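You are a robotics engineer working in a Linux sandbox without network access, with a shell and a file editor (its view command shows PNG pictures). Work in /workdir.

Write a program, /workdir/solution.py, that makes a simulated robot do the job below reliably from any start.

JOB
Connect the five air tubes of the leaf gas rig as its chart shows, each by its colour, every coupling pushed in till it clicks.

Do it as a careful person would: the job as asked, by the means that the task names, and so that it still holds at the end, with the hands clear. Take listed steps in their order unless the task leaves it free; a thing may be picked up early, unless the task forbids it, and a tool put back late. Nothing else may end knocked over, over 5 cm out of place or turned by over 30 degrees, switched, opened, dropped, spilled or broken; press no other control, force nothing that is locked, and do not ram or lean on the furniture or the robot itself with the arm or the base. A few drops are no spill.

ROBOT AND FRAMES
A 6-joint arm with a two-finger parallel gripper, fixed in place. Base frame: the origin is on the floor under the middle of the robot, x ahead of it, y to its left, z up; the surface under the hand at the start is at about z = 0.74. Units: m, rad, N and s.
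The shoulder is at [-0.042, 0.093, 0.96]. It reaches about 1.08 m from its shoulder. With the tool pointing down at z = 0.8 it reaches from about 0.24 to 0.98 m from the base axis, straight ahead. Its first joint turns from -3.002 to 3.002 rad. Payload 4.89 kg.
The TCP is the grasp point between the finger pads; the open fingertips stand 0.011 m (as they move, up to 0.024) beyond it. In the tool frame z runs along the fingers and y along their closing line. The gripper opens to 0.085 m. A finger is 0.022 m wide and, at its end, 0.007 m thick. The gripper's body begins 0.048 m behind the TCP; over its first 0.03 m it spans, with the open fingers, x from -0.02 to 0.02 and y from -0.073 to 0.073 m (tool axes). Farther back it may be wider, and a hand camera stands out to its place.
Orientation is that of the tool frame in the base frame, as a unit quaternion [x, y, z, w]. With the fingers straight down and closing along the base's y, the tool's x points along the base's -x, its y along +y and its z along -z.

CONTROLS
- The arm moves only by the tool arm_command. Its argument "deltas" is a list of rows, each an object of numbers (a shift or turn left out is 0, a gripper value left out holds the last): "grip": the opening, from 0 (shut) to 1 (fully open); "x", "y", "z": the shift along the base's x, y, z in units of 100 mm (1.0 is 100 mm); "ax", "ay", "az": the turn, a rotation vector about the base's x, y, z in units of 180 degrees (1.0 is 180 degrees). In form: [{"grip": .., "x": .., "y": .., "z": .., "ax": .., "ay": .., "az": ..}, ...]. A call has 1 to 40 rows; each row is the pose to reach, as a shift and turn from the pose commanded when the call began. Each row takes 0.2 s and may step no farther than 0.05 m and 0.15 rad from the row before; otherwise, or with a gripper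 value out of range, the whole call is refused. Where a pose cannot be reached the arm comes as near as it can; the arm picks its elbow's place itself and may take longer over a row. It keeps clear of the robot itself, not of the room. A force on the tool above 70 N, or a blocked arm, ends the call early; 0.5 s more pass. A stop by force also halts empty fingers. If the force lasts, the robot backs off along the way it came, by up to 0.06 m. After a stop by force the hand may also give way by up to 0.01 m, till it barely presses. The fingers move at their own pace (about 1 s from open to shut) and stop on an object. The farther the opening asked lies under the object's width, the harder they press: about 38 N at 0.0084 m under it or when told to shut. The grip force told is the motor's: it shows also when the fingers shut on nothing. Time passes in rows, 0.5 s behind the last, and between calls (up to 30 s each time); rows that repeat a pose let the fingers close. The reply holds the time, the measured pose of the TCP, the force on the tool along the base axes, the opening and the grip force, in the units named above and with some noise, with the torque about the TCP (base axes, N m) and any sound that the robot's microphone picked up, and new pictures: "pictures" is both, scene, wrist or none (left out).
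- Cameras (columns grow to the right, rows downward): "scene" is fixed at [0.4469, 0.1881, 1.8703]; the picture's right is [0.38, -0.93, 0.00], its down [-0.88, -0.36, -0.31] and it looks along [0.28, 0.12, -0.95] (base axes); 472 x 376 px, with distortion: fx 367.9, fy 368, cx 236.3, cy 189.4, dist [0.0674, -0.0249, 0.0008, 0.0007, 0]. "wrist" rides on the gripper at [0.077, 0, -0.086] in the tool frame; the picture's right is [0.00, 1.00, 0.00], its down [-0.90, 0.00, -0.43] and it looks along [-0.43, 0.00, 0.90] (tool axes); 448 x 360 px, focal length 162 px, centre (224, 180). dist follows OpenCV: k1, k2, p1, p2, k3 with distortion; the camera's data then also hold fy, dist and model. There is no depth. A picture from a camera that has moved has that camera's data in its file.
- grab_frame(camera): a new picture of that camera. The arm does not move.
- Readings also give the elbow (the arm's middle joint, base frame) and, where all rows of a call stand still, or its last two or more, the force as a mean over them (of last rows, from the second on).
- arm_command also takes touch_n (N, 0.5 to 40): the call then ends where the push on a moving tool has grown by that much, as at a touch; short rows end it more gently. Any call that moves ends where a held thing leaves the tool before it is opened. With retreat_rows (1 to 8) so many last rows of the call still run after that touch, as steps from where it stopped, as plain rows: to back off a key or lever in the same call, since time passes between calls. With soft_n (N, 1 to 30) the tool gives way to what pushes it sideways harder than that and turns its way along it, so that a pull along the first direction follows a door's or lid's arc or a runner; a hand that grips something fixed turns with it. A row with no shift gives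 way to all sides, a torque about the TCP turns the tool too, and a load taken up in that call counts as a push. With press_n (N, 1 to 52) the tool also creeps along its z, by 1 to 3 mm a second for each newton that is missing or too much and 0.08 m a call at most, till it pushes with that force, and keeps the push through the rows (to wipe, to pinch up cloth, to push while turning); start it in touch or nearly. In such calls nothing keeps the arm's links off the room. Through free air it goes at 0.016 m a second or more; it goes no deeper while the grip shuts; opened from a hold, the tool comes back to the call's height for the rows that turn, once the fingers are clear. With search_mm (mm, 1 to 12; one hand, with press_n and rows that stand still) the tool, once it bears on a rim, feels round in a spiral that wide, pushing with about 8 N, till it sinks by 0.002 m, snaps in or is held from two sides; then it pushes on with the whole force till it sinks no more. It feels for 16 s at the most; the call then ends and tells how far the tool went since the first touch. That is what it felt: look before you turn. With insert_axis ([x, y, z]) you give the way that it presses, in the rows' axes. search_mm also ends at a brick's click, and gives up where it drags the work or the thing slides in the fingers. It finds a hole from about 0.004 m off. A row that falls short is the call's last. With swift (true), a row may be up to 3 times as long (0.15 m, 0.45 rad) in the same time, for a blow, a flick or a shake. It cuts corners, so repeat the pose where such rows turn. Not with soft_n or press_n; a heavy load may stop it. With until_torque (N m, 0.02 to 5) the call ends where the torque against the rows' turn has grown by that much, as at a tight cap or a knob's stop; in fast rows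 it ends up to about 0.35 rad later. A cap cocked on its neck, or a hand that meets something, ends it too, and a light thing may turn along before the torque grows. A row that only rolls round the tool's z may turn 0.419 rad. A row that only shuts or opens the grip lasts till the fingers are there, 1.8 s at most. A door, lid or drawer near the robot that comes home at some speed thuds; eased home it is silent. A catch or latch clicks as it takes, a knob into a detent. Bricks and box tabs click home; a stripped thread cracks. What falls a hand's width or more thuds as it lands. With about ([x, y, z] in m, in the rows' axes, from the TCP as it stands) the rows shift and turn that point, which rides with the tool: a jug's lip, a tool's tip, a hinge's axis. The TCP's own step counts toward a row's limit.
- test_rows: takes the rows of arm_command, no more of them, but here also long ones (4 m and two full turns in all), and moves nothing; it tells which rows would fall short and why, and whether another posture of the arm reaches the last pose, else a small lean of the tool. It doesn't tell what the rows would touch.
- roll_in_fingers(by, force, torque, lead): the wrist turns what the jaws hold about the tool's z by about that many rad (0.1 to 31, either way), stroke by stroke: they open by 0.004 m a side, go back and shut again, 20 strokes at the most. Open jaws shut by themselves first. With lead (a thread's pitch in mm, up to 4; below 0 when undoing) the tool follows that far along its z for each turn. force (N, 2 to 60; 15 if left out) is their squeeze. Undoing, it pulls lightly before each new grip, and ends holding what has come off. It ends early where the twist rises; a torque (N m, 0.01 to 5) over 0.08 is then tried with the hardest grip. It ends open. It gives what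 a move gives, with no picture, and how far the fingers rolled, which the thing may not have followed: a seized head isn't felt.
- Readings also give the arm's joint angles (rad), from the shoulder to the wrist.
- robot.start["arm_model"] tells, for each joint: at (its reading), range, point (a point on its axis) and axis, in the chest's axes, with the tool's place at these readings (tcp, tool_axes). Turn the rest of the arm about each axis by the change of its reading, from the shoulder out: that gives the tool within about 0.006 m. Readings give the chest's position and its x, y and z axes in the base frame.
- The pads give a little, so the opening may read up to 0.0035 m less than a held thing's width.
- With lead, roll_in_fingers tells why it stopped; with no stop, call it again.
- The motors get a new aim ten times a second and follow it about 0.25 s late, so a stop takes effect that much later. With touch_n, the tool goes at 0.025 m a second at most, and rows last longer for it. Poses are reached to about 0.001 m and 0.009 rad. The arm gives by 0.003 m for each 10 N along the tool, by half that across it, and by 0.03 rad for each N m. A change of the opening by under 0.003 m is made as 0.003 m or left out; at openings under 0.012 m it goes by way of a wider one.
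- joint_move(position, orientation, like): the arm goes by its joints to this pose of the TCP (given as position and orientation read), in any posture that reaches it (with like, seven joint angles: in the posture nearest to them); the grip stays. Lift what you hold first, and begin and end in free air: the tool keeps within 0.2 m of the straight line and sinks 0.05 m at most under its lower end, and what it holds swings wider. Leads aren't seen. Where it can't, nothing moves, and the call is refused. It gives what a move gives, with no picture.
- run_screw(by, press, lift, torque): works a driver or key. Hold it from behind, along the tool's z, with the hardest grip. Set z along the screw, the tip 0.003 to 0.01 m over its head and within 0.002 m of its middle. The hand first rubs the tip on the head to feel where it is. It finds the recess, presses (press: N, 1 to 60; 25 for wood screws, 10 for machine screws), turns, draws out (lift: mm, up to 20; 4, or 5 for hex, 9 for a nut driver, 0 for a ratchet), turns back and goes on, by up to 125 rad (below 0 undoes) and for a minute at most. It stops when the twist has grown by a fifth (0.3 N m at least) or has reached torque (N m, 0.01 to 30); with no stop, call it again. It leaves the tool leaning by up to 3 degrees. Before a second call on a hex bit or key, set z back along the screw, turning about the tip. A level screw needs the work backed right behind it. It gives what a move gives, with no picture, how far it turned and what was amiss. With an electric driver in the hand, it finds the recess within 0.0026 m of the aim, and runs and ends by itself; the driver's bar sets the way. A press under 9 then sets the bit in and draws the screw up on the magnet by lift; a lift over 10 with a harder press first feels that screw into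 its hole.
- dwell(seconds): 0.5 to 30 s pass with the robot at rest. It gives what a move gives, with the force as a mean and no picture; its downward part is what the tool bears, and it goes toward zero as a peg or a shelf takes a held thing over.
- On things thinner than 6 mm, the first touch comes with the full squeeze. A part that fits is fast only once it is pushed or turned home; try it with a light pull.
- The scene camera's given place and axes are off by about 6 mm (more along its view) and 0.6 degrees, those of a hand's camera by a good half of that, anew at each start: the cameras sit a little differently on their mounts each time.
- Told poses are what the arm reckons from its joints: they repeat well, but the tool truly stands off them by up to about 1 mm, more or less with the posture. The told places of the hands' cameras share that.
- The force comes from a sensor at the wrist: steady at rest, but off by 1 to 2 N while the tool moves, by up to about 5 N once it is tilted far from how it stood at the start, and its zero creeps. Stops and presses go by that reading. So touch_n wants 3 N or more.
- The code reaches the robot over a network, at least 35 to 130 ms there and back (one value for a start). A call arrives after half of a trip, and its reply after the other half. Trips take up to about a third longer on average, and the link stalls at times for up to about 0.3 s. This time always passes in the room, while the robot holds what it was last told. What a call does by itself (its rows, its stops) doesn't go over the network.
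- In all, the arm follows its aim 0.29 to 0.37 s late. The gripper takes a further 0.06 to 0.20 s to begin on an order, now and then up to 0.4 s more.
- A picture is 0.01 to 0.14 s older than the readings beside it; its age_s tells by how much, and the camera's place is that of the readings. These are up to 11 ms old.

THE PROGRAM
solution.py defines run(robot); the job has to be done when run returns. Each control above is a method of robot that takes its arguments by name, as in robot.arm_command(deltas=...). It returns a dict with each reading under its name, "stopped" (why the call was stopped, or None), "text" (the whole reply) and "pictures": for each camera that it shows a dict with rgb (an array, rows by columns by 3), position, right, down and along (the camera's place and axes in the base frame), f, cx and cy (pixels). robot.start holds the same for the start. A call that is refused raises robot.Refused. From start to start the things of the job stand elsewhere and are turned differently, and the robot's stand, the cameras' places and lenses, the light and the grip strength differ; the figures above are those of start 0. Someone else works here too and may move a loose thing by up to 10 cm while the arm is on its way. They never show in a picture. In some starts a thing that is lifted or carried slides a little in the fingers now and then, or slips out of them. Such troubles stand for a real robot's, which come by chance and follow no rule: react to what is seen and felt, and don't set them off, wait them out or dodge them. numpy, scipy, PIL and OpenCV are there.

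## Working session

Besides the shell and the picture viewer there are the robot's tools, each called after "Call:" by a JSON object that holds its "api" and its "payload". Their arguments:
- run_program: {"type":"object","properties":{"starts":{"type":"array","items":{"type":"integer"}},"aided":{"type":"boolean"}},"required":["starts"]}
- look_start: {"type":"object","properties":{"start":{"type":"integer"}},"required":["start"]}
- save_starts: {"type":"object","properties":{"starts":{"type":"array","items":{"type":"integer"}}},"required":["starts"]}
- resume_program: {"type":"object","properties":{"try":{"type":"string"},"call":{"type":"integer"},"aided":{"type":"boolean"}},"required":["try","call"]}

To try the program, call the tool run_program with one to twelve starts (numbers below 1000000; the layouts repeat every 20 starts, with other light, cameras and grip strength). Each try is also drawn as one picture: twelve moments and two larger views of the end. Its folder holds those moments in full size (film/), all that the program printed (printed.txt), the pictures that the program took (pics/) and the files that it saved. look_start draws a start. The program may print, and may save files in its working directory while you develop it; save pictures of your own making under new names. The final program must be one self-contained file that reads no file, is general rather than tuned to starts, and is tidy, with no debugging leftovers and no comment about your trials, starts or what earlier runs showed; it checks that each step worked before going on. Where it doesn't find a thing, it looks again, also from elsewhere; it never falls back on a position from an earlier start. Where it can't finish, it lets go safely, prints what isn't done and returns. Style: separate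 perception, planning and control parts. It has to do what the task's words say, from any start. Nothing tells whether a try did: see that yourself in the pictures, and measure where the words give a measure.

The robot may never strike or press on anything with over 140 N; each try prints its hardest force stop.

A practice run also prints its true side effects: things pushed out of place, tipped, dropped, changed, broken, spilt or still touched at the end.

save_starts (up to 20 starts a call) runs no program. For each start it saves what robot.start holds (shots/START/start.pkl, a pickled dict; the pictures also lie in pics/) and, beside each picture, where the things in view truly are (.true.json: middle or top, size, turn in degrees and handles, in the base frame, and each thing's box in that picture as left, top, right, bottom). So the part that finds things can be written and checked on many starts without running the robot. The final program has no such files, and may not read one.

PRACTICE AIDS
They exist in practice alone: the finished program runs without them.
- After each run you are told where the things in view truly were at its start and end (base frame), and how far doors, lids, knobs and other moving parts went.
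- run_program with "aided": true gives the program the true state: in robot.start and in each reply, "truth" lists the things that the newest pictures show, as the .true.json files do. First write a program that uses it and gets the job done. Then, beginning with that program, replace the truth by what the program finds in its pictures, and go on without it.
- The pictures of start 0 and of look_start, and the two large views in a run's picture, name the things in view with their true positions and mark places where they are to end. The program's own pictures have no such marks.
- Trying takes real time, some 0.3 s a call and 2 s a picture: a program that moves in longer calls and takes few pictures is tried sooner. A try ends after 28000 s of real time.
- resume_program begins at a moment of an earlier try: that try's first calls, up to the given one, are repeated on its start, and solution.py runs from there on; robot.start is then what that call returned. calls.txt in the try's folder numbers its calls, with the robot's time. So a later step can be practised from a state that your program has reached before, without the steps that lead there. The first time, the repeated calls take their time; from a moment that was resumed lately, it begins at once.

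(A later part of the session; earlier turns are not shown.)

View /workdir/runs/035_start6003/film.png

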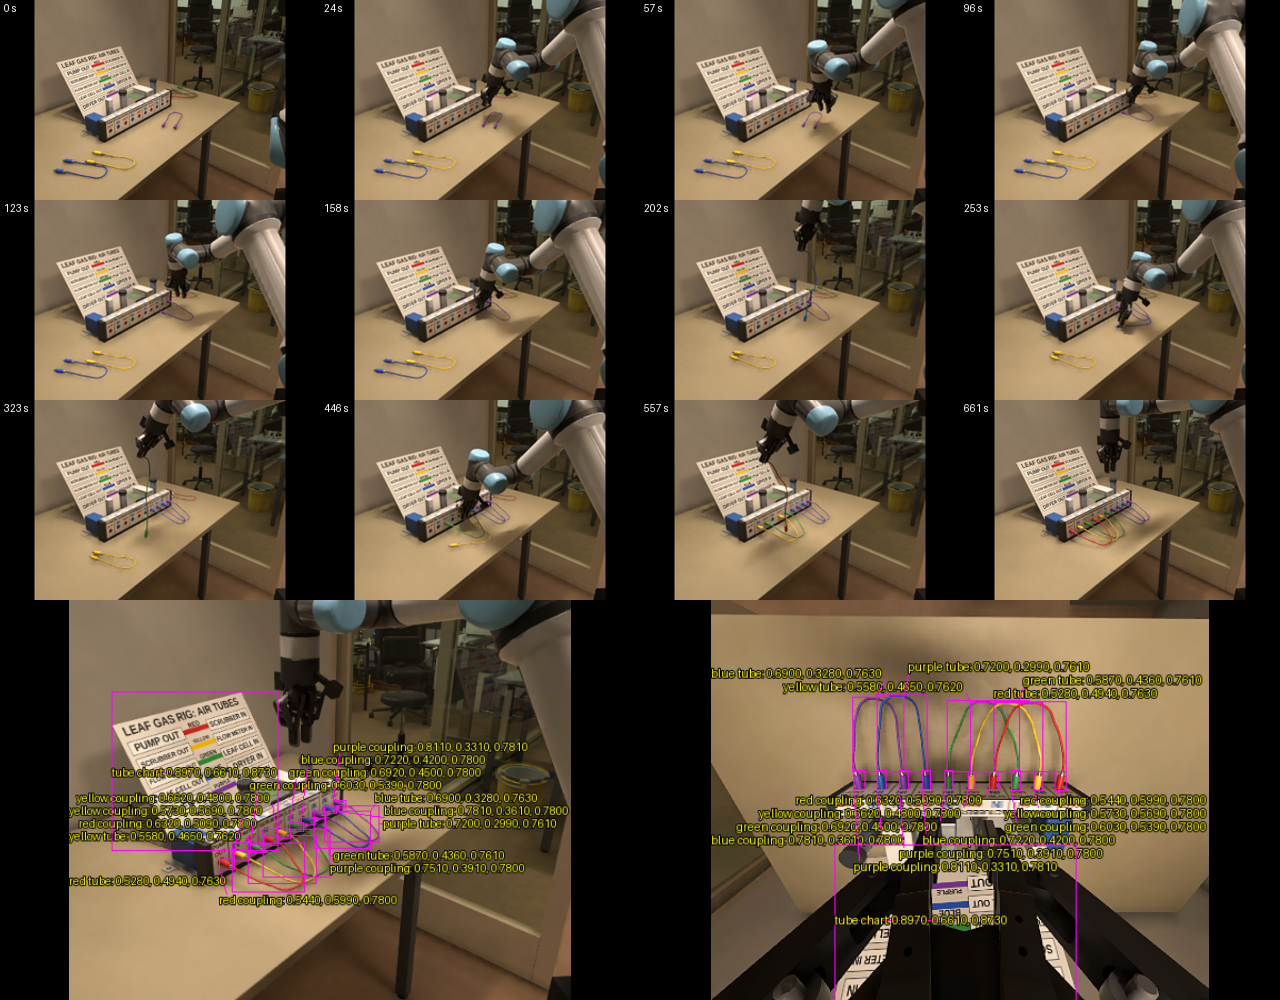

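```bash
cd /workdir && sed -n 420,900p solution.py
```

```text
    return np.where(seen, values, 1).min(0) * (seen.sum(0) >= least_seen)


def tube_at(sights, colour, points):
    return agreed(sights, [sight.trace[colour] for sight in sights], points)


def fit_sleeve(sights, guess, spread):
    """Fit a sleeve's outline to the sights, about a guess that is good to within the spread.

    The spread is along, across and above the guess, in heading and in pitch.  Gives the
    coupling and the share of its outline that the pictures do not bear out.
    """
    units = np.array([0.001, 0.001, 0.001, 0.08, 0.08, 0.001, 1.0])

    def posed(x):
        x = x * units
        return Coupling(guess.colour, guess.centre + guess.axes @ x[:3], guess.heading + x[3], guess.pitch + x[4])

    def drawn(x):
        """The sleeve's cover of each pixel; the last two unknowns allow for colour that bleeds."""
        coupling, half = posed(x), (SLEEVE_LENGTH + x[5] * units[5]) / 2
        outside = [outside_by(sight.outline(coupling, (-half, half)), some) for sight, some in zip(sights, pixels)]
        return 0.5 - 0.5 * np.tanh((np.concatenate(outside) - x[6]) / 0.9)

    def cost(x):
        return np.r_[(drawn(x) - paint) * weight, 0.5 * x * units / np.r_[spread, 0.001, 0.5]]

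    x = np.zeros(7)
    for _ in range(2):
        pixels, paint, weight = zip(*(sight.patch(posed(x)) for sight in sights))
        paint, weight = np.concatenate(paint), np.concatenate(weight)
        x = least_squares(cost, x, loss="soft_l1", f_scale=0.4, max_nfev=15, ftol=1e-3).x
    x[5:] = np.clip(x[5:], [-2, -0.3], [2, 1.5])
    wrong = np.maximum(np.abs(drawn(x) - paint) - 0.3, 0) / 0.7
    return posed(x), (wrong @ weight + 1) / (drawn(x) @ weight + 1)


def tube_behind(sights, coupling):
    """How surely a tube of the coupling's colour leaves its back end."""
    back, across, up = np.moveaxis(grid(np.arange(0.023, 0.040, 0.002), np.linspace(-0.2, 0.2, 11),
                                        np.linspace(-0.21, 0.21, 7)), -1, 0)
    points = coupling.centre + np.stack([-back, back * across, back * up], -1) @ coupling.axes.T
    return tube_at(sights, coupling.colour, points).mean(0).max()


def find_couplings(sights, colour, low, high):
    """The couplings of a colour between two corners, the clearest first.

    With one sight they are taken to lie flat; with more, their heights are measured.
    """
    step, stereo = 0.002, len(sights) > 1
    heights = np.arange(SLEEVE_RADIUS, 0.055, 0.004) if stereo else SLEEVE_RADIUS
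    points = grid(np.arange(low[0], high[0], step), np.arange(low[1], high[1], step), heights)
    points = points.reshape(points.shape[:2] + (-1, 3))
    paint = agreed(sights, [sight.solid[colour] for sight in sights], points, 1 + stereo)
    bulk = ndimage.gaussian_filter(paint, (2, 2, 0))
    peaks = np.argwhere((bulk > 0.5) & (bulk == ndimage.maximum_filter(bulk, (9, 9, 7))))
    spread = [0.01, 0.01, 0.01, 1.0, 0.2] if stereo else [0.01, 0.01, 0.0002, 1.0, 0.02]
    found = []
    for i, j, k in sorted(peaks, key=lambda peak: -bulk[tuple(peak)])[:6]:
        near = np.s_[max(i - 7, 0):i + 8, max(j - 7, 0):j + 8, k]
        offsets = (points[near] - points[i, j, k])[..., :2].reshape(-1, 2)
        longest = np.linalg.eigh(offsets.T * (paint[near] * bulk[near]).ravel() @ offsets)[1][:, 1]
        guess = Coupling(colour, points[i, j, k], np.arctan2(longest[1], longest[0]))
        seeing = [sight for sight in sights if sight.sees(guess.centre)]
        if not seeing:
            continue
        coupling, misfit = fit_sleeve(seeing, guess, spread)
        coupling = max(coupling.reversed(), coupling, key=lambda c: tube_behind(seeing, c))
        if misfit < 0.25 and all(np.linalg.norm(coupling.centre - c.centre) > 0.012 for _, c in found):
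            found.append((misfit, coupling))
    return [coupling for _, coupling in sorted(found, key=lambda pair: pair[0])]


def coupling_in_port(sights, colour, port):
    """The coupling of this colour as it sits in a port, or None."""
    seat = seated_coupling(colour, port)
    points = seat.centre + grid(np.linspace(-0.012, 0.008, 11), 0.0, 0.0)
    seeing = [sight for sight in sights if sight.sees(seat.centre, 10)]
    cover = max((sight.sample(sight.solid[colour], points).mean() for sight in seeing), default=0)
    if cover < 0.35:
        return None
    return fit_sleeve(seeing, seat, [0.01, 0.001, 0.001, 0.05, 0.05])[0]


def follow_tube(sight, coupling, length=0.17, step=0.005):
    """Follow the tube from a coupling along the table, straight on where it crosses another.

    Gives the points at which it is seen, each with its heading and its distance along the tube.
    """
    def seen(places):
        return sight.sample(likely, np.insert(places[..., :2], 2, TUBE_RADIUS + 0.001, axis=-1))

    likely = np.maximum(np.minimum(sight.trace[coupling.colour] / 0.4, 1), 0.6 * (1 - sight.table))
    back, bends = coupling.heading + np.pi, np.linspace(-0.28, 0.28, 9)
    ferrule = coupling.centre + 0.02 * level(back)
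    paths = np.array([[[*(ferrule + aside * left_of(back))[:2], back + turn]]
                      for aside in np.linspace(-0.004, 0.004, 9) for turn in (-0.15, 0.0, 0.15)])
    scores, last_bends = np.zeros((2, len(paths), 1))
    for k in range(round(length / step)):
        x, y, heading = paths[:, -1].T[..., None]
        ahead = np.stack([x + step * np.cos(heading + bends), y + step * np.sin(heading + bends), heading + bends], -1)
        totals = scores + 0.95 ** k * (seen(ahead) - 5 * bends ** 2 - 20 * (bends - last_bends) ** 2)
        order, ahead = np.argsort(-totals.ravel()), ahead.reshape(-1, 3)
        distinct = np.unique(np.round(ahead[order] / [0.001, 0.001, 0.06]), axis=0, return_index=True)[1]
        best = order[np.sort(distinct)[:500]]
        paths = np.concatenate([paths[best // len(bends)], ahead[best, None]], axis=1)
        scores, last_bends = totals.ravel()[best, None], bends[best % len(bends), None]
    path = paths[0]
    return [(np.r_[path[k, :2], 0.0], path[k:k + 2, 2].mean(), k * step)
            for k in np.flatnonzero(seen(path) > 0.8)]


# ======================================================================================
# Planning
# ======================================================================================

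class Arm:
    """The arm's kinematics, to tell which poses it reaches in the posture that it starts in."""

    def __init__(self, start):
        model = start["arm_model"]
        used = [i for i, (low, high) in enumerate(model["range"]) if high > low]
        chest, chest_axes = np.array(start["chest position"]), np.array(start["chest axes"]).T
        self.rest = np.array(model["at"])[used]
        self.limits = np.array(model["range"])[used]
        self.points = np.array(model["point"])[used] @ chest_axes.T + chest
        axes = np.array(model["axis"])[used] @ chest_axes.T
        self.joint_axes = axes / np.linalg.norm(axes, axis=1, keepdims=True)
        self.crosses = np.array([np.cross(np.eye(3), axis) for axis in self.joint_axes])
        self.tcp = np.array(start["position"])
        self.tool_axes = Rotation.from_quat(start["orientation"]).as_matrix()
        self.rest_heading = Pose.of_tool(self.tcp, self.tool_axes).heading

    def bearing(self, point):
        """The first joint's angle that brings the upright hand over a point of the base frame."""
        aside = (self.tcp - self.points[0]) @ self.joint_axes[1]
        way = (point - self.points[0])[:2]
        return np.arctan2(way[1], way[0]) - np.arcsin(aside / max(np.linalg.norm(way), 0.2))

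    def last_joint(self, pose, frame):
        """About where the last joint stands, without folding its angle into one turn."""
        swing = self.bearing(frame.to_base(pose.tip)) - self.bearing(self.tcp)
        return self.rest[-1] + swing - (pose.heading + frame.yaw - self.rest_heading)

    def unwound(self, pose, frame):
        """The same pose, with the heading taken in the turn that the last joint can reach."""
        angle = self.last_joint(pose, frame)
        return replace(pose, heading=pose.heading + angle - wrap(angle))

    def forward(self, joints):
        turn, shift, points, axes = np.eye(3), np.zeros(3), [], []
        for angle, point, axis, cross in zip(joints - self.rest, self.points, self.joint_axes, self.crosses):
            points.append(turn @ point + shift)
            axes.append(turn @ axis)
            turn = turn @ (np.eye(3) + np.sin(angle) * cross + (1 - np.cos(angle)) * cross @ cross)
            shift = points[-1] - turn @ point
        tcp, axes = turn @ self.tcp + shift, np.array(axes)
        return tcp, turn @ self.tool_axes, np.c_[np.cross(axes, tcp - points), axes].T

    def reaches(self, pose, frame, least_elbow=0.30):
        target, target_axes = frame.to_base(pose.tcp), frame.axes @ pose.axes
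        joints = self.rest.copy()
        joints[0] += self.bearing(target) - self.bearing(self.tcp)
        joints[-1] = self.last_joint(pose, frame)
        for _ in range(25):
            tcp, axes, jacobian = self.forward(joints)
            error = np.r_[target - tcp, Rotation.from_matrix(target_axes @ axes.T).as_rotvec()]
            if np.abs(error).max() < 5e-4:
                inside = (joints > self.limits[:, 0] + 0.06) & (joints < self.limits[:, 1] - 0.06)
                clear_of_body = joints[1] > -0.2 and joints[2] < 2.6
                return bool(inside.all() and clear_of_body and joints[2] > least_elbow)
            step = np.linalg.solve(jacobian.T @ jacobian + 1e-4 * np.eye(6), jacobian.T @ error)
            joints += step * min(1.0, 0.5 / np.abs(step).max())
        return False


def hand_points(opening):
    """Points on the hand's outside, from its fingertips along the tool's axes."""
    half = opening / 2
    # Each part's half thickness, the reach of its sides, and its span behind the fingertips.
    parts = [(FINGER_HALF_WIDTH, half + 0.008, 0.0, 0.02), (FINGER_HALF_WIDTH, half + 0.013, 0.02, 0.038),
             (0.014, half + 0.034, 0.038, 0.06), (0.02, 0.068, 0.06, 0.105), (0.04, 0.06, 0.105, 0.2)]
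    boxes = [[[-x, -y, -far], [x, y, -near]] for x, y, near, far in parts]
    boxes.append(CAMERA_IN_TOOL - [0, 0, FINGER_REACH] + np.array([[-0.04, -0.03, -0.03], [0.02, 0.03, 0.005]]))
    return np.concatenate([grid(*(np.linspace(a, b, n) for a, b, n in zip(*box, (3, 7, 4)))).reshape(-1, 3)
                           for box in boxes])


@dataclass(frozen=True)
class Grasp:
    """Where to shut the fingers, and on what: a coupling, or with none the tube itself."""
    pose: Pose
    opening: float
    cost: float
    coupling: Coupling = None

    @property
    def can_plug(self):
        """Whether the hand stays clear of the panel when it pushes this coupling in."""
        return (self.coupling is not None and abs(wrap(self.pose.heading - self.coupling.heading)) < 0.1
                and self.pose.tilt - self.coupling.pitch > np.radians(11))

    def pose_for(self, place):
        """The hand's pose that brings the held coupling to another place."""
        offset = (self.pose.tip - self.coupling.centre) @ self.coupling.axes
        return Pose(place.centre + place.axes @ offset, place.heading,
                    self.pose.tilt - self.coupling.pitch + place.pitch)

    def coupling_at(self, pose):
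        """Where the held coupling is when the hand has this pose."""
        offset = (self.coupling.centre - self.pose.tip) @ self.pose.axes
        return Coupling(self.coupling.colour, pose.tip + pose.axes @ offset, pose.heading,
                        self.coupling.pitch + pose.tilt - self.pose.tilt)


class Planner:
    """Chooses views, grasps and ways for one arm at one rig.  Seated maps ports to colours."""

    def __init__(self, arm, rig, start_picture, seated):
        self.arm, self.rig, self.start_picture, self.seated = arm, rig, start_picture, seated
        self.failed_grasps = []

    def ports_taken(self, colour):
        return [port for port in PORTS_OF[colour] if port in self.seated]

    def clearance(self, pose, opening):
        """How far the hand is from the rig and from the couplings in it."""
        points = pose.tip + hand_points(opening) @ pose.axes.T
        plugs = [PORT_PLACES[port] + [[-0.036, -0.007, -0.007], [0, 0.007, 0.007]] for port in self.seated]
        boxes = np.array([*RIG_BOXES, *NEAR_BOXES, *plugs])[:, None]
        return np.maximum(boxes[..., 0, :] - points, points - boxes[..., 1, :]).max(-1).min()

    def allows(self, pose, opening, margin):
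        return self.clearance(pose, opening) > margin and self.arm.reaches(pose, self.rig)

    def unwound(self, pose):
        return self.arm.unwound(pose, self.rig)

    def inward(self, point):
        """The level direction from a point towards the robot."""
        way = (self.rig.from_base(self.arm.points[0]) - point) * [1, 1, 0]
        return way / np.linalg.norm(way)

    def within_reach(self, pose):
        """The pose, moved towards the robot or away from it as far as the arm needs."""
        far = np.linalg.norm(self.rig.to_base(pose.tip)[:2]) > 0.6
        for distance in np.arange(0, 0.3, 0.02) if far else np.arange(0, -0.12, -0.02):
            moved = pose.shifted(distance * self.inward(pose.tip))
            if self.arm.reaches(moved, self.rig):
                return moved
        return pose

    def way(self, start, end, opening, least_height=LOOP_HEIGHT):
        """Waypoints from one pose to another that pass over the tubes, clear of the rig and within reach."""
        margin = min(0.008, self.clearance(start, opening) - 0.002, self.clearance(end, opening) - 0.002)
        clear = []
        for retreat, height in product((0, 0.05, 0.11), np.arange(least_height, 0.36, 0.03)):
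            over = [self.within_reach(pose.at_height(max(height, pose.tip[2])).shifted(retreat * self.inward(pose.tip)))
                    for pose in (start, end)]
            between = [a.towards(b, part) for a, b, count in ((start, over[0], 5), (*over, 24), (over[1], end, 5))
                       for part in np.arange(1, count + 1) / count]
            way = [pose for pose, at in zip(over, (start, end)) if np.linalg.norm(pose.tip - at.tip) > 0.002] + [end]
            if all(self.clearance(pose, opening) > margin for pose in between):
                if all(self.arm.reaches(pose, self.rig, least_elbow=0.2) for pose in between[6:-4:2]):
                    return way
                clear.append(way)
        return clear[0] if clear else way

    def view_from(self, pose):
        """The wrist camera as it would stand with the hand in this pose."""
        turn = self.rig.axes @ pose.axes @ self.arm.tool_axes.T
        axes = {name: turn @ self.start_picture[name] for name in ("right", "down", "along")}
        return View({**self.start_picture, **axes, "position": self.rig.to_base(pose.camera)}, self.rig)

    def view(self, target, offset, present_heading=0.0, border=25):
        """A pose that shows the target inside a border, with the camera as near as may be to an offset from it."""
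        options = []
        for rise, retreat, heading, tilt in product((0, 0.03, 0.06, 0.1, 0.15), (0, 0.04, 0.09, 0.16),
                                                    np.radians([0, -30, 30, -60, 60, -90, 90]),
                                                    np.radians([0, 15, 30])):
            camera = target + offset + rise * UP + retreat * self.inward(target)
            cost = rise + retreat + 0.02 * abs(heading - present_heading)
            options.append((cost, camera, Pose(np.zeros(3), heading, tilt)))
        for _, camera, turned in sorted(options, key=lambda option: option[0]):
            pose = turned.shifted(camera - turned.camera)
            if pose.tip[2] > 0.055 and self.view_from(pose).sees(target, border) and self.allows(pose, OPEN, 0.012):
                return pose
        return None

    def distrust(self, pose):
        """An added cost where grasps have failed before, most of all for the same tilt."""
        near = [failed.pose for failed in self.failed_grasps if np.linalg.norm(failed.pose.tip - pose.tip) < 0.012]
        return len(near) ** 2 * 0.8 + sum(abs(other.tilt - pose.tilt) < 0.06 for other in near)

    def coupling_grasps(self, coupling):
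        """The ways to take a coupling that the arm and the rig allow."""
        if coupling.centre[2] < SLEEVE_RADIUS + 0.0017:  # so low, it can only lie flat
            coupling = Coupling(coupling.colour, np.r_[coupling.centre[:2], SLEEVE_RADIUS], coupling.heading)
        holds = [(coupling, tilt, cost) for tilt, cost in ((16, 0), (24, 0.3), (12, 0.3), (32, 1.0), (0, 4))]
        holds += [(coupling.reversed(), tilt, 4) for tilt in (0, 24)]
        for facing, lean, cost in holds:
            lean = np.radians(lean)
            tilt = lean + facing.pitch
            tip = facing.centre + facing.axes @ [-0.003, 0, FINGER_HALF_WIDTH * np.sin(lean) - 0.0055]
            tip[2] = max(tip[2], FINGER_HALF_WIDTH * abs(np.sin(tilt)) + 0.001)
            pose = self.unwound(Pose(tip, facing.heading, tilt))
            if tilt < np.radians(35) and self.arm.reaches(pose, self.rig):
                for opening, extra in ((0.030, 0), (0.022, 0.4)):
                    if self.clearance(pose, opening) > 0.003:
                        yield Grasp(pose, opening, cost + extra + self.distrust(pose), coupling)

    def best_grasp(self, sights, coupling):
        """The way to take a coupling that has the least tube in the fingers' way, or None."""
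        traces = [sight.trace_without(coupling) for sight in sights]
        grasps = []
        for grasp in self.coupling_grasps(coupling):
            points = finger_path(grasp)
            offsets = (points - coupling.centre) @ coupling.axes
            points = points[(np.hypot(offsets[:, 1], offsets[:, 2]) > SLEEVE_RADIUS + 0.001)]
            grasps.append(replace(grasp, cost=grasp.cost + clutter(sights, traces, points, coupling.colour)))
        return min(grasps, key=lambda grasp: grasp.cost, default=None)

    def pinches(self, sight, coupling, avoid):
        """Ways to take a coupling's tube near it, but not near the couplings to avoid; the best first."""
        foreign = {**sight.trace, coupling.colour: 0 * sight.trace[coupling.colour]}
        runs = [run for run in follow_tube(sight, coupling)
                if all(np.linalg.norm(run[0] - other.centre) > 0.032 for other in [coupling, *avoid])]
        options = []
        for (point, heading, distance), (opening, cost) in product(runs, ((0.022, 0.0), (0.013, 1.0))):
            grasp = Grasp(Pose(np.r_[point[:2], 0.0005], heading), opening, 0.0)
            points = finger_path(grasp)
            beside = np.abs((points - point) @ left_of(heading)) > 0.006
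            cost += clutter([sight], [sight.trace], points[beside], coupling.colour)
            cost += clutter([sight], [foreign], points[~beside], coupling.colour)
            cost += 30 * abs(distance - 0.02) + 3 * self.distrust(grasp.pose)
            options.append((cost, grasp))
        for cost, grasp in sorted(options, key=lambda option: option[0]):
            for tilt, half_turn in product(np.radians([0, 20]), (0, np.pi)):
                heading = wrap(2 * grasp.pose.heading) / 2 + half_turn
                pose = self.unwound(Pose(grasp.pose.tip + FINGER_HALF_WIDTH * np.sin(tilt) * UP, heading, tilt))
                if self.allows(pose, grasp.opening, 0.005):
                    yield Grasp(pose, grasp.opening, cost)
                    break

    def free_place(self, sight, grasp, coupling, anchor):
        """Where to move a grasp so that its coupling lies free on the table, or None.

        The anchor is the port that holds the tube's other end, if any does.
        """
        options = []
        for distance, way, turn in product((0.04, 0.07, 0.11, 0.16), np.radians(np.arange(0, 360, 30)),
                                           (0, np.clip(-wrap(coupling.heading), -0.8, 0.8))):
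            end = replace(grasp.pose.shifted(distance * level(way)), heading=grasp.pose.heading + turn)
            centre = end.tip + turn_about(UP, turn) @ (coupling.centre - grasp.pose.tip)
            moved = Coupling(coupling.colour, np.r_[centre[:2], SLEEVE_RADIUS], coupling.heading + turn)
            around = moved.centre + grid(*[np.linspace(-0.03, 0.03, 13)] * 2, -0.003).reshape(-1, 3)
            free = sight.sample(np.maximum(sight.table, sight.trace[coupling.colour]), around) * sight.sees(around)
            cost = 8 * distance + 0.5 * abs(turn) + 12 * np.mean(1 - free)
            if grasp.coupling is None:  # a tube is better pulled than pushed
                cost += 25 * max((end.tip - grasp.pose.tip) @ (coupling.centre - grasp.pose.tip), 0) / 0.1
            if anchor is not None:
                cost += 40 * max(np.linalg.norm(moved.centre - PORT_PLACES[anchor]) - 0.16, 0)
            options.append((cost, end, moved))
        for _, end, moved in sorted(options, key=lambda option: option[0]):
            hold = self.unwound(Pose(moved.centre, moved.heading, np.radians(16)))
            slid = [grasp.pose.towards(end, part).shifted(0.01 * UP) for part in np.linspace(0.2, 1, 5)]
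            if (self.clearance(hold, OPEN) > 0.02 and self.arm.reaches(hold, self.rig, least_elbow=0.6)
                    and all(self.allows(pose, grasp.opening, 0.003) for pose in slid)):
                return end
        return None

    def laying(self, coupling, other, loose):
        """For a tube's first end: the cost, the port, and how far aside to let the tube down.

        The tube springs back to a U, so its other end comes to lie on the side where it lay
        before, unless it is let down on the opposite side and so trails under the held end.
        """
        side = 1 if other is None else np.sign((other.centre - coupling.centre) @ left_of(coupling.heading))
        options = []
        for port, (aside, lands, cost) in product(PORTS_OF[coupling.colour], (
                (0.03, (-0.07, 0.095), 0.0), (0.06, (-0.08, 0.12), 0.1), (0.09, (-0.085, 0.14), 0.2),
                (0.12, (-0.10, 0.165), 0.4), (-0.09, (-0.125, -0.08), 2.5))):
            place = PORT_PLACES[port] * [1, 1, 0] + [lands[0], side * lands[1], 0]
            twisted = (port == PORTS_OF[coupling.colour][0]) == (side > 0)
            gaps = [abs(place[1] - PORT_PLACES[taken][1]) for taken in [port, *self.seated]]
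            gaps += [np.linalg.norm(place - thing.centre) - 0.02 for thing in loose]
            crowding = 8 * np.exp(-(np.maximum(gaps, 0) / 0.032) ** 2).sum()
            options.append((cost + 4 * twisted + crowding, port, side * aside))
        return min(options)

    def ends_to_try(self, couplings, loose):
        """A tube's loose couplings, the easiest first, each with its port and, for a first end, the way aside."""
        options = []
        for coupling in couplings:
            free = [port for port in PORTS_OF[coupling.colour] if port not in self.seated]
            cost, port, aside = 0.0, free[0], None
            if len(free) == 2:
                other = next((end for end in couplings if end is not coupling), None)
                around = [thing for colour, some in loose.items() if colour != coupling.colour for thing in some]
                cost, port, aside = self.laying(coupling, other, around)
            cost += min((grasp.cost for grasp in self.coupling_grasps(coupling)), default=10)
            options.append((cost, coupling, port, aside))
        return [option[1:] for option in sorted(options, key=lambda option: option[0])]

    def next_tube(self, colours, loose):
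        """Which of these tubes to do next.

        A tube that is begun is finished.  Then comes one with a plugged port beside its own, before it
        is hemmed in from both sides; else the rightmost.  A loose tube in that one's way goes before it.
        """
        def rank(colour):
            left, right = PORTS_OF[colour]
            hemmed = 0 < left and right < len(PORTS) - 1 and (left - 1 in self.seated or right + 1 in self.seated)
            return not self.ports_taken(colour), not hemmed, left if hemmed else -right

        first, *others = sorted(colours, key=rank)
        high, low = PORT_PLACES[PORTS_OF[first], 1]
        in_the_way = [colour for colour in others
                      if any(low - 0.05 < c.centre[1] < high + 0.03 and c.centre[0] < 0 for c in loose[colour])]
        return in_the_way[0] if in_the_way and not self.ports_taken(first) else first


def finger_path(grasp):
    """Points in the room that the fingers sweep as they come down and shut."""
    reach = grasp.opening / 2 + 0.008
    points = grid(np.arange(-0.012, 0.013, 0.002), np.arange(-reach, reach + 0.001, 0.002), np.arange(0, 0.05, 0.002))
    points = points.reshape(-1, 3) + [0, 0, 0.002 - FINGER_HALF_WIDTH * abs(np.sin(grasp.pose.tilt))]
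    return grasp.pose.tip + points @ turn_about(UP, grasp.pose.heading).T


def clutter(sights, traces, points, own_colour):
    """About how many centimetres of tube lie among points that are 2 mm apart; other tubes count twice."""
    found = [agreed(sights, [trace[colour] for trace in traces], points, min(2, len(sights))) for colour in COLOURS]
    weights = [[1 if colour == own_colour else 2] for colour in COLOURS]
    return (weights * np.clip(2 * np.array(found) - 0.6, 0, 1)).max(0).sum() / 25


# ======================================================================================
# Control
# ======================================================================================

class Hand:
    """Moves the hand along straight lines and keeps track of the pose that is commanded."""

    def __init__(self, robot, arm):
        self.robot, self.arm = robot, arm
        self.frame = BASE
        self.reply = robot.start
        self.pose = self.measured(self.arm.rest_heading)
        self.sounds = []

    def measured(self, near_heading=None):
        axes = self.frame.axes.T @ Rotation.from_quat(self.reply["orientation"]).as_matrix()
        pose = Pose.of_tool(self.frame.from_base(np.array(self.reply["position"])), axes)
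        near = self.pose.heading if near_heading is None else near_heading
        return replace(pose, heading=near + wrap(pose.heading - near))

    def use_frame(self, frame):
        self.pose = replace(self.pose, tip=frame.from_base(self.frame.to_base(self.pose.tip)),
                            heading=self.pose.heading + self.frame.yaw - frame.yaw)
        self.frame = frame

    @property
    def opening(self):
        return self.reply["grip_width"]

    @property
    def force(self):
        return np.array(self.reply.get("mean force") or self.reply["force"]) @ self.frame.axes

    def row(self, pose, opening):
        shift = self.frame.axes @ (pose.tcp - self.pose.tcp) * 10
        turn = self.frame.axes @ Rotation.from_matrix(pose.axes @ self.pose.axes.T).as_rotvec() / np.pi
        row = dict(zip(("x", "y", "z", "ax", "ay", "az"), np.r_[shift, turn].tolist()))
        if opening is not None:
            row["grip"] = opening / MAX_OPENING
        return row

    def line(self, start, end, speed):
```

```bash
cd /workdir && sed -n 900,1375p solution.py
```

```text
    def line(self, start, end, speed):
        """One pose for each row from start to end, easing in and out."""
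        turn = np.linalg.norm([end.heading - start.heading, end.tilt - start.tilt, end.roll - start.roll])
        length = np.linalg.norm(end.tip - start.tip) + FINGER_REACH * turn
        rows = max(length / (0.2 * speed), turn / 0.12)
        if rows <= 1:
            return [end]
        count = int(np.ceil(rows)) + 2
        pace = np.minimum(np.minimum(np.arange(1, count + 1), np.arange(count, 0, -1)), 3)
        return [start.towards(end, part) for part in np.cumsum(pace) / pace.sum()]

    def move(self, *waypoints, speed=0.2, opening=None, rest=0, pictures=None, **options):
        """Go through the waypoints, then stand for some rows.  Tells whether nothing stopped it."""
        path = []
        for pose in waypoints:
            path += self.line(path[-1] if path else self.pose, pose, speed)
        path += [path[-1] if path else self.pose] * rest
        while path:
            count = 1
            while count < min(len(path), 40) and abs(path[count].heading - self.pose.heading) < 2.6:
                count += 1
            part, path = path[:count], path[count:]
            if pictures and not path:
                options["pictures"] = pictures
            self.reply = self.robot.arm_command(deltas=[self.row(p, opening) for p in part], **options)
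            self.sounds.append(self.reply.get("heard") or "")
            if self.reply["stopped"] or "out of reach" in self.reply["text"]:
                self.pose = self.measured(self.pose.towards(part[-1], 0.5).heading)
                return False
            self.pose = part[-1]
        if rest and not options.keys() - {"pictures"} and np.linalg.norm(self.force) < 3:
            self.pose = self.pose.towards(self.measured(), 0.5)
        return True

    def withdraw(self):
        """Lower what is held till it touches, let go, and rise."""
        self.pose = self.measured()
        if 0.001 < self.opening < 0.018:
            table = self.frame.from_base(TABLE_Z * UP)[2]
            self.move(self.pose.at_height(table + 0.005), speed=0.025, touch_n=4)
        self.move(opening=OPEN, rest=1)
        self.move(self.pose.shifted(0.1 * UP), speed=0.1)

    def has_heard(self, sound):
        """Whether the microphone has picked up this sound since it was last asked about."""
        heard = any(sound in some for some in self.sounds)
        self.sounds = [some.replace(sound, "") for some in self.sounds if some]
        return heard

    def picture(self, camera="wrist"):
        pictures = self.reply.get("pictures") or {}
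        if camera not in pictures:
            pictures = self.robot.grab_frame(camera=camera)["pictures"]
        return pictures[camera]


def bearing_of(point):
    return np.arctan2(point[1], point[0])


def guess_rig(hand):
    """Rough frames of the rig, each borne out by a look from above.  For further ones the arm goes elsewhere."""
    def look_from(place, heading):
        hand.use_frame(BASE)
        over = Pose(np.r_[place[:2], TABLE_Z + SAFE_HEIGHT], heading)
        hand.move(hand.pose.at_height(max(hand.pose.tip[2], over.tip[2])), over, replace(over, tilt=np.radians(15)),
                  rest=2, pictures="both")

    def faces_robot(rig):
        return 0.5 < np.linalg.norm(rig.origin[:2]) < 1.05 and abs(wrap(rig.yaw - bearing_of(rig.origin))) < 1.2

    scene = View(hand.picture("scene"))
    ahead = bearing_of(scene.position + scene.axes[:, 2] * (TABLE_Z - scene.position[2]) / scene.axes[2, 2])
    for bearing in [None, *(ahead + np.array([0.0, 0.5, -0.4, 0.25, 0.8]))]:
        if bearing is not None:
            look_from(0.58 * level(bearing), bearing)
        for score, rig in [spot_panel(hand.picture(camera)) for camera in ("scene", "wrist")]:
            if score > 0.45 and faces_robot(rig):
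                look_from(rig.to_base(np.array([-0.1, 0, 0])), rig.yaw)
                score, rig = spot_panel(hand.picture(), rig)
                if score > 0.5:
                    yield rig


def calibrate(hand, rig):
    """Look at the rings from all sides.  Gives the rig's frame, the camera's mount and the table's colour, or None."""
    hand.use_frame(rig)
    hand.move(Pose(np.array([-0.15, 0, 0.20]), 0, np.radians(30)), rest=2, pictures="wrist", opening=OPEN)
    first = hand.picture()
    _, rig = spot_panel(first, rig)
    sightings = [(first, find_rings(View(first, rig), 0.03))]
    if len(sightings[0][1]) < 4:
        return None
    rig, mount, misfit = fit_panel(sightings, rig, np.zeros(6))
    for *tip, heading, tilt in ((-0.09, 0.10, 0.08, -35, 35), (-0.06, 0.10, 0.07, 0, 18),
                                (-0.07, 0.0, 0.12, 40, 0), (-0.07, 0.0, 0.12, -40, 0),
                                (-0.06, -0.10, 0.07, 0, 18), (-0.09, -0.10, 0.08, 35, 35)):
        hand.use_frame(rig)
        hand.move(Pose(np.array(tip), *np.radians([heading, tilt])), rest=2, pictures="wrist")
        picture = hand.picture()
        rings = find_rings(View(picture, rig, mount), 0.008)
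        if rings:
            sightings.append((picture, rings))
            rig, mount, misfit = fit_panel(sightings, rig, mount)
    seen = {port for _, rings in sightings for port in rings}
    if len(sightings) < 4 or misfit > 0.5 or not {0, len(PORTS) - 1} <= seen:
        return None
    hand.use_frame(rig)
    return rig, mount, table_colour(View(first, rig, mount))


class Scout:
    """Takes the wrist camera round to find couplings, and remembers where the loose ones were seen."""

    def __init__(self, hand, plan, calibration):
        self.hand, self.plan, self.calibration = hand, plan, calibration
        self.loose = {colour: [] for colour in COLOURS}

    def sight(self):
        return Sight(self.hand.picture(), *self.calibration)

    def look(self, pose):
        self.hand.move(*self.plan.way(self.hand.pose, pose, OPEN), rest=2, pictures="wrist", opening=OPEN)
        return self.sight()

    def look_at(self, x, y, height, behind=0.0):
        """Look at a place on the table from above, or from as near to that as the rig and the arm allow."""
        target = np.array([x, y, 0.0])
        pose = self.plan.view(target, np.array([-behind, 0.0, height]), border=50)
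        return self.look(pose or self.plan.within_reach(Pose(target + [-0.05, 0, 0.28], 0.0, np.radians(25))))

    def is_loose(self, sight, coupling):
        """Whether a coupling lies on the table, and is not one of those in the panel."""
        around = coupling.centre + grid(*[np.linspace(-0.03, 0.03, 7)] * 2, 0.0)
        pixel = sight.project(coupling.centre)
        seats = [seated_coupling(coupling.colour, port) for port in self.plan.ports_taken(coupling.colour)]
        return (sight.sample(sight.table, around).mean() > 0.2
                and all(outside_by(sight.outline(seat), pixel[None])[0] > 1 for seat in seats))

    def spot(self, sight, colour):
        """The loose couplings of a colour that a picture from above shows."""
        found = find_couplings([sight], colour, sight.position - 0.4, sight.position + 0.4)
        return [coupling for coupling in found if self.is_loose(sight, coupling)]

    def survey(self):
        """Note where all the loose couplings lie."""
        for x, y, low, high in ((0.02, -0.34, -1.0, -0.15), (-0.08, 0.0, -0.15, 0.15), (0.0, 0.33, 0.15, 1.0)):
            sight = self.look_at(x, y, 0.40)
            for colour in COLOURS:
                self.loose[colour] += [c for c in self.spot(sight, colour) if low < c.centre[1] < high]

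    def search(self, colour):
        """Look for the loose couplings of a colour, first where they were last, and give them."""
        taken = self.plan.ports_taken(colour)
        places = []
        if self.loose[colour]:
            x, y, _ = np.mean([coupling.centre for coupling in self.loose[colour]], axis=0)
            places.append((x, y, 0.25 if taken else 0.31))
        if taken:
            y = PORT_PLACES[taken[0]][1]
            places += [(-0.1, y + 0.1, 0.27), (-0.1, y - 0.1, 0.27), (-0.17, y, 0.35),
                       (-0.05, y + 0.08, 0.16, 0.12), (-0.05, y - 0.08, 0.16, 0.12), (0.05, y, 0.35)]
        else:
            places += [(x, y, 0.38) for x in (-0.08, 0.1, -0.18) for y in (-0.35, 0.0, 0.35, 0.55)]
            places += [(-0.05, y, 0.16, 0.12) for y in (-0.15, 0.0, 0.15)]
        for place in places:
            self.loose[colour] = self.spot(self.look_at(*place), colour)[:3 - len(taken)]
            if self.loose[colour]:
                break
        return self.loose[colour]

    def look_round(self, target, heading):
        """Close sights of a place from up to three sides."""
        across, along = left_of(wrap(2 * heading) / 2), level(wrap(2 * heading) / 2)
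        sights = []
        for offset in (0.05 * across - 0.06 * along, 0.0 * along, -0.05 * across - 0.06 * along):
            pose = self.plan.view(target, offset + 0.15 * UP, self.hand.pose.heading)
            if pose is not None:
                sights.append(self.look(pose))
        return sights

    def measure(self, rough):
        """Gives a loose coupling as it is measured from close by, or None, and the sights."""
        for swing in (0.0, 0.8):
            sights = self.look_round(rough.centre, rough.heading + swing)
            for some in filter(lambda some: len(some) > 1, [sights, *combinations(sights, 2)]):
                found = find_couplings(some, rough.colour, rough.centre - 0.045, rough.centre + 0.045)
                found = [coupling for coupling in found if self.is_loose(some[0], coupling)]
                if found:
                    coupling = min(found, key=lambda c: np.linalg.norm(c.centre - rough.centre))
                    return coupling, sights
        return None, sights

    def inspect(self, port, colour):
        """Gives the coupling in a port as it is measured from close by, or None, and the sights."""
        sights = self.look_round(seated_coupling(colour, port).centre - [0.015, 0, 0], 0.0)
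        return coupling_in_port(sights, colour, port), sights

    def doubtful_ports(self):
        """The ports that were plugged, but do not look so from above."""
        sights = [self.look_at(-0.03, y, 0.21) for y in (-0.17, -0.085, 0.0, 0.085, 0.17)]
        doubtful = []
        for port, colour in self.plan.seated.items():
            nearest = sorted(sights, key=lambda sight: abs(sight.position[1] - PORT_PLACES[port][1]))[:2]
            coupling = coupling_in_port(nearest, colour, port)
            if coupling is None or gap_to_panel(coupling) > MOST_GAP:
                doubtful.append(port)
        return doubtful


CARRY_HEIGHT = 0.33
TRIES_IN_A_ROUND = 7  # for one end, before the other tubes get their turn
MOST_ROUNDS = 3
MOST_CHECKS = 12
GIVE = np.array([0.0004, 0.00015, 0.0003])  # m that a push moves on for each N that it is off, along and across
# Where to try the nozzle, to the left and up, as long as it meets the panel's face.
PROBES = ((0, 0), (0, 0.0025), (0, -0.0025), (0, 0.005), (0.0025, 0), (-0.0025, 0), (0, -0.005))
# A coupling clicks only when in line with its port: the pitches (degrees) and pushes (N) to try.
ROCKING = ((0, 21), (-3, 21), (-6, 21), (-9, 21), (-4, 21), (2, 21), (5, 21), (8, 21), (0, 26))


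class Fitter:
    """Takes, carries and plugs couplings, and checks each step by grip, force and sound."""

    def __init__(self, hand, plan, scout):
        self.hand, self.plan, self.scout = hand, plan, scout

    def holds(self, grasp):
        width, slack = (2 * TUBE_RADIUS, 0.003) if grasp.coupling is None else (2 * SLEEVE_RADIUS, 0.0012)
        return abs(self.hand.opening + 0.0003 - width) < slack

    def take(self, grasp):
        """Go down round a coupling or a tube, shut the fingers, and draw it out if it sticks in a port.

        Gives the grasp as it came about, or None.
        """
        hand, pose = self.hand, grasp.pose
        if not hand.move(*self.plan.way(hand.pose, pose.shifted(0.045 * UP), OPEN), opening=grasp.opening):
            self.plan.failed_grasps.append(grasp)
            return None
        if hand.move(pose.shifted(0.016 * UP), speed=0.08) and hand.move(pose, speed=0.025, touch_n=4, rest=1):
            short = 0.0
        else:
            short = max(hand.pose.tip[2] - pose.tip[2], 0.0)
        held = False
        if short < 0.0035:
            grasp = replace(grasp, pose=pose.shifted(short * UP))
            hand.move(grasp.pose, opening=grasp.opening, rest=1)
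            hand.move(opening=0, rest=1)
            held = self.holds(grasp)
        if held:
            if grasp.coupling is not None and grasp.coupling.sticks_in_panel:
                hand.move(hand.pose.shifted([-NOZZLE_LENGTH - 0.005, 0, 0]), speed=0.03)
            return grasp
        self.plan.failed_grasps.append(grasp)
        self.let_go(grasp.opening)
        return None

    def let_go(self, opening=OPEN):
        """Open the fingers, and draw them up and back."""
        hand = self.hand
        hand.move(opening=opening, rest=1)
        hand.move(self.plan.within_reach(hand.pose.shifted(-0.055 * hand.pose.axes[:, 2])), speed=0.1)

    def set_down(self, end, opening):
        """Bring what is held to a place on the table, gently enough not to pull on its tube, and let go."""
        hand = self.hand
        start = hand.pose.at_height(max(hand.pose.tip[2], 0.016))
        if not hand.move(start, end.at_height(start.tip[2]), speed=0.025, touch_n=4):
            gone = np.linalg.norm(hand.pose.tip - start.tip)
            hand.move(hand.pose.towards(start, 0.025 / max(gone, 0.025)), speed=0.05)  # slacken the tube
        hand.move(hand.pose.at_height(end.tip[2] + 0.001), speed=0.025, touch_n=4)
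        self.let_go(opening)

    def make_way(self, grasp, coupling):
        """Move a coupling that cannot be plugged from where it lies: by this grasp, or else by its tube."""
        colour, (x, y, _) = coupling.colour, coupling.centre
        sight = self.scout.look_at(x - 0.04, y, 0.32)
        taken = self.plan.ports_taken(colour)
        others = self.scout.loose[colour] + [seated_coupling(colour, port) for port in taken]
        pinches = islice(self.plan.pinches(sight, coupling, others), 8)
        for grasp in chain([] if grasp is None else [grasp], pinches):
            end = self.plan.free_place(sight, grasp, coupling, taken[0] if taken else None)
            if end is not None:
                if self.take(grasp):
                    self.set_down(end, grasp.opening)
                    self.plan.failed_grasps.append(grasp)  # counts only if the tube springs back to this place
                    self.scout.loose[colour] = [replace(coupling, centre=coupling.centre + end.tip - grasp.pose.tip)]
                return True
        return False

    def carry(self, grasp, port, aside):
        """Bring the held coupling before its port.  With aside, the whole tube is lifted and let down there."""
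        hand, plan = self.hand, self.plan
        seat = seated_coupling(grasp.coupling.colour, port)
        before = grasp.pose_for(seat).shifted([-0.02, 0, 0])
        near = before.shifted([-0.02, 0, 0.025])
        lifted = plan.within_reach(hand.pose.shifted(0.03 * UP))
        if aside is None:
            legs = [(plan.way(lifted, near, 2 * SLEEVE_RADIUS, 0.07), 0.12, 0)]
        else:
            high = hand.pose.at_height(CARRY_HEIGHT)
            over = replace(before, tip=np.array([-0.06, before.tip[1] + aside, CARRY_HEIGHT]))
            corner = [high.shifted([-0.06 - high.tip[0], 0, 0])] if high.tip[0] > -0.02 else []
            way = [high.at_height(0.12), high, *corner, over, over.at_height(0.27)]
            way = [plan.within_reach(pose) for pose in way]
            legs = [(way[:-1], 0.15, 8), (way[-1:], 0.08, 0), ([near], 0.12, 0)]
        for way, speed, rest in [([lifted], 0.08, 0), *legs]:
            if not (hand.move(*way, speed=speed, rest=rest) and self.holds(grasp)):
                self.scout.loose[seat.colour] = [grasp.coupling_at(hand.pose)]
                return False
        self.scout.loose[seat.colour] = [replace(seat, centre=seat.centre + [-0.07, 1.5 * (aside or 0), 0])]
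        return hand.move(before, speed=0.06)

    def pose_in(self, grasp, port, offset, pitch=0.0):
        """The hand's pose for the coupling in a port, but shifted, and tipped up about its nozzle."""
        seat = seated_coupling(grasp.coupling.colour, port)
        tipped = replace(seat, pitch=pitch)
        return grasp.pose_for(replace(tipped, centre=seat.centre + offset + 0.018 * (seat.axis - tipped.axis)))

    def push(self, grasp, port, offset):
        """Push the nozzle in by small steps, giving way to side forces and rocking it if it sticks.

        Tells how that ended: "click", "face" if the nozzle met the panel, or "stuck".
        """
        hand, home = self.hand, self.pose_in(grasp, port, 0.0)
        hand.move(self.pose_in(grasp, port, offset - [NOZZLE_LENGTH + 0.005, 0, 0]), speed=0.03, rest=4)
        hand.has_heard("snap")
        free, offset, stages = hand.force, offset - [0.008, 0, 0], list(ROCKING)
        while stages and offset[0] < 0.012:
            pitch, wanted = stages[0]
            moved = hand.move(self.pose_in(grasp, port, offset, np.radians(pitch)), speed=0.015, rest=4)
            force, depth = hand.force - free, hand.measured().tip[0] - home.tip[0]
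            if hand.has_heard("snap"):
                return "click"
            if -force[0] > 10 and depth < -0.008 and len(stages) == len(ROCKING):
                return "face"
            if not moved or depth > 0.002:
                break
            if -force[0] > wanted - 1.5:
                del stages[0]
            offset = offset + np.clip((force + [wanted, 0, 0]) * GIVE, -0.002, 0.002)
        return "stuck"

    def push_in(self, grasp, port):
        """Push the held coupling into the port, feeling round for it if need be.  Tells whether it clicked."""
        for left, up in PROBES:
            outcome = self.push(grasp, port, np.array([0.0, left, up]))
            if outcome == "click":
                return True
            self.hand.move(self.hand.measured().shifted([-0.005 if outcome == "face" else -0.014, 0, 0]), speed=0.03)
            if outcome == "stuck" or not self.holds(grasp):
                break
        return False

    def put_down(self, grasp):
        """Lay the coupling on a free place in front of the panel, if it is still held."""
        hand, plan, colour = self.hand, self.plan, grasp.coupling.colour
        if hand.opening < TUBE_RADIUS / 2:
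            hand.move(opening=OPEN, rest=1)
            return
        x, y, _ = hand.pose.tip
        flat = Coupling(colour, np.array([min(x, -0.07), y, SLEEVE_RADIUS]), hand.pose.heading)
        low = replace(grasp, pose=grasp.pose_for(flat), coupling=flat)
        hand.move(hand.pose.shifted([min(-0.04 - x, 0), 0, 0]), speed=0.06)
        lookout = plan.within_reach(low.pose.at_height(0.12).shifted([0.02, 0, 0]))
        hand.move(lookout, speed=0.1, rest=2, pictures="wrist")
        taken = plan.ports_taken(colour)
        end = plan.free_place(self.scout.sight(), low, flat, taken[0] if taken else None) or low.pose
        hand.move(end.at_height(0.07), end.at_height(0.03), speed=0.08)
        self.set_down(end, OPEN)
        self.scout.loose[colour] = [low.coupling_at(end)]

    def plug(self, grasp, port, brought):
        """Push in a coupling that was brought to its port and let go; put it down if that fails."""
        if brought and self.push_in(grasp, port):
            self.plan.seated[port] = grasp.coupling.colour
            self.hand.move(self.hand.measured(), speed=0.03)
            self.let_go()
        else:
            self.put_down(grasp)


class Job:
    """Works through the tubes till every port of the chart is seen to be plugged."""

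    def __init__(self, hand, plan, calibration):
        self.hand, self.plan = hand, plan
        self.scout = Scout(hand, plan, calibration)
        self.fitter = Fitter(hand, plan, self.scout)
        self.tries = dict.fromkeys(COLOURS, 0)

    def plug_an_end(self, colour):
        """One attempt to bring an end of this tube into a port, or at least to a better place."""
        plan, scout, fitter = self.plan, self.scout, self.fitter
        self.tries[colour] += 1
        stuck = []
        for rough, port, aside in plan.ends_to_try(scout.search(colour), scout.loose):
            if not any(plan.coupling_grasps(rough)):
                stuck.append((None, rough))
                continue
            coupling, sights = scout.measure(rough)
            if coupling is None:
                if self.tries[colour] > 3:
                    stuck.append((None, rough))
                continue
            grasp = plan.best_grasp(sights, coupling)
            if grasp is None or not grasp.can_plug or grasp.cost > 2:
                stuck.append((grasp if grasp is not None and grasp.cost < 6 else None, coupling))
                continue
            grasp = fitter.take(grasp)
            if grasp is not None:
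                fitter.plug(grasp, port, fitter.carry(grasp, port, aside))
            if port in plan.seated:
                self.tries[colour] = 0
            return
        for grasp, coupling in sorted(stuck, key=lambda option: option[0] is None):
            if fitter.make_way(grasp, coupling):
                return

    def check_ports(self):
        """Look at the plugged ports, and end clear of them.  Tells whether they are still as they were seen.

        An empty port is to be done again, and a coupling that stands out is pushed home.
        """
        touched = False
        for port in self.scout.doubtful_ports():
            coupling, sights = self.scout.inspect(port, self.plan.seated[port])
            if coupling is not None and gap_to_panel(coupling) <= MOST_GAP:
                continue
            del self.plan.seated[port]
            grasp = None if coupling is None else self.plan.best_grasp(sights, coupling)
            if grasp is not None and grasp.can_plug:
                touched = True
                if self.fitter.take(grasp):
                    self.fitter.plug(grasp, port, True)
        parked = self.plan.within_reach(Pose(np.array([-0.05, 0.0, 0.25])))
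        self.hand.move(*self.plan.way(self.hand.pose, parked, OPEN), rest=1)
        return not self.hand.has_heard("pop") and not touched

    def next_colour(self):
        """The tube to work on, or None when there is nothing more to try."""
        rounds = {colour: self.tries[colour] // TRIES_IN_A_ROUND for colour in COLOURS
                  if len(self.plan.ports_taken(colour)) < 2}
        present = min(rounds.values(), default=MOST_ROUNDS)
        if present >= MOST_ROUNDS:
            return None
        return self.plan.next_tube([colour for colour in rounds if rounds[colour] == present], self.scout.loose)

    def run(self):
        self.scout.survey()
        settled = True
        for _ in range(MOST_CHECKS):
            while settled and self.next_colour() is not None:
                self.plug_an_end(self.next_colour())
                settled = not self.hand.has_heard("pop")
            settled = self.check_ports()
            if settled and self.next_colour() is None:
                break


def run(robot):
    arm = Arm(robot.start)
    hand = Hand(robot, arm)
    seated = {}
    try:
        calibration = next(filter(None, (calibrate(hand, rig) for rig in guess_rig(hand))), None)
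        if calibration is None:
            print("The rig's panel was not found.")
        else:
            Job(hand, Planner(arm, calibration[0], robot.start["pictures"]["wrist"], seated), calibration).run()
    except robot.Refused as refusal:
        print(f"Stopped, as a move was refused: {refusal}")
        hand.withdraw()
    missing = [f"{colour} to {PORTS[port]}" for colour in COLOURS for port in PORTS_OF[colour] if port not in seated]
    print("Not connected: " + ", ".join(missing) if missing else "All five tubes are connected.")
```

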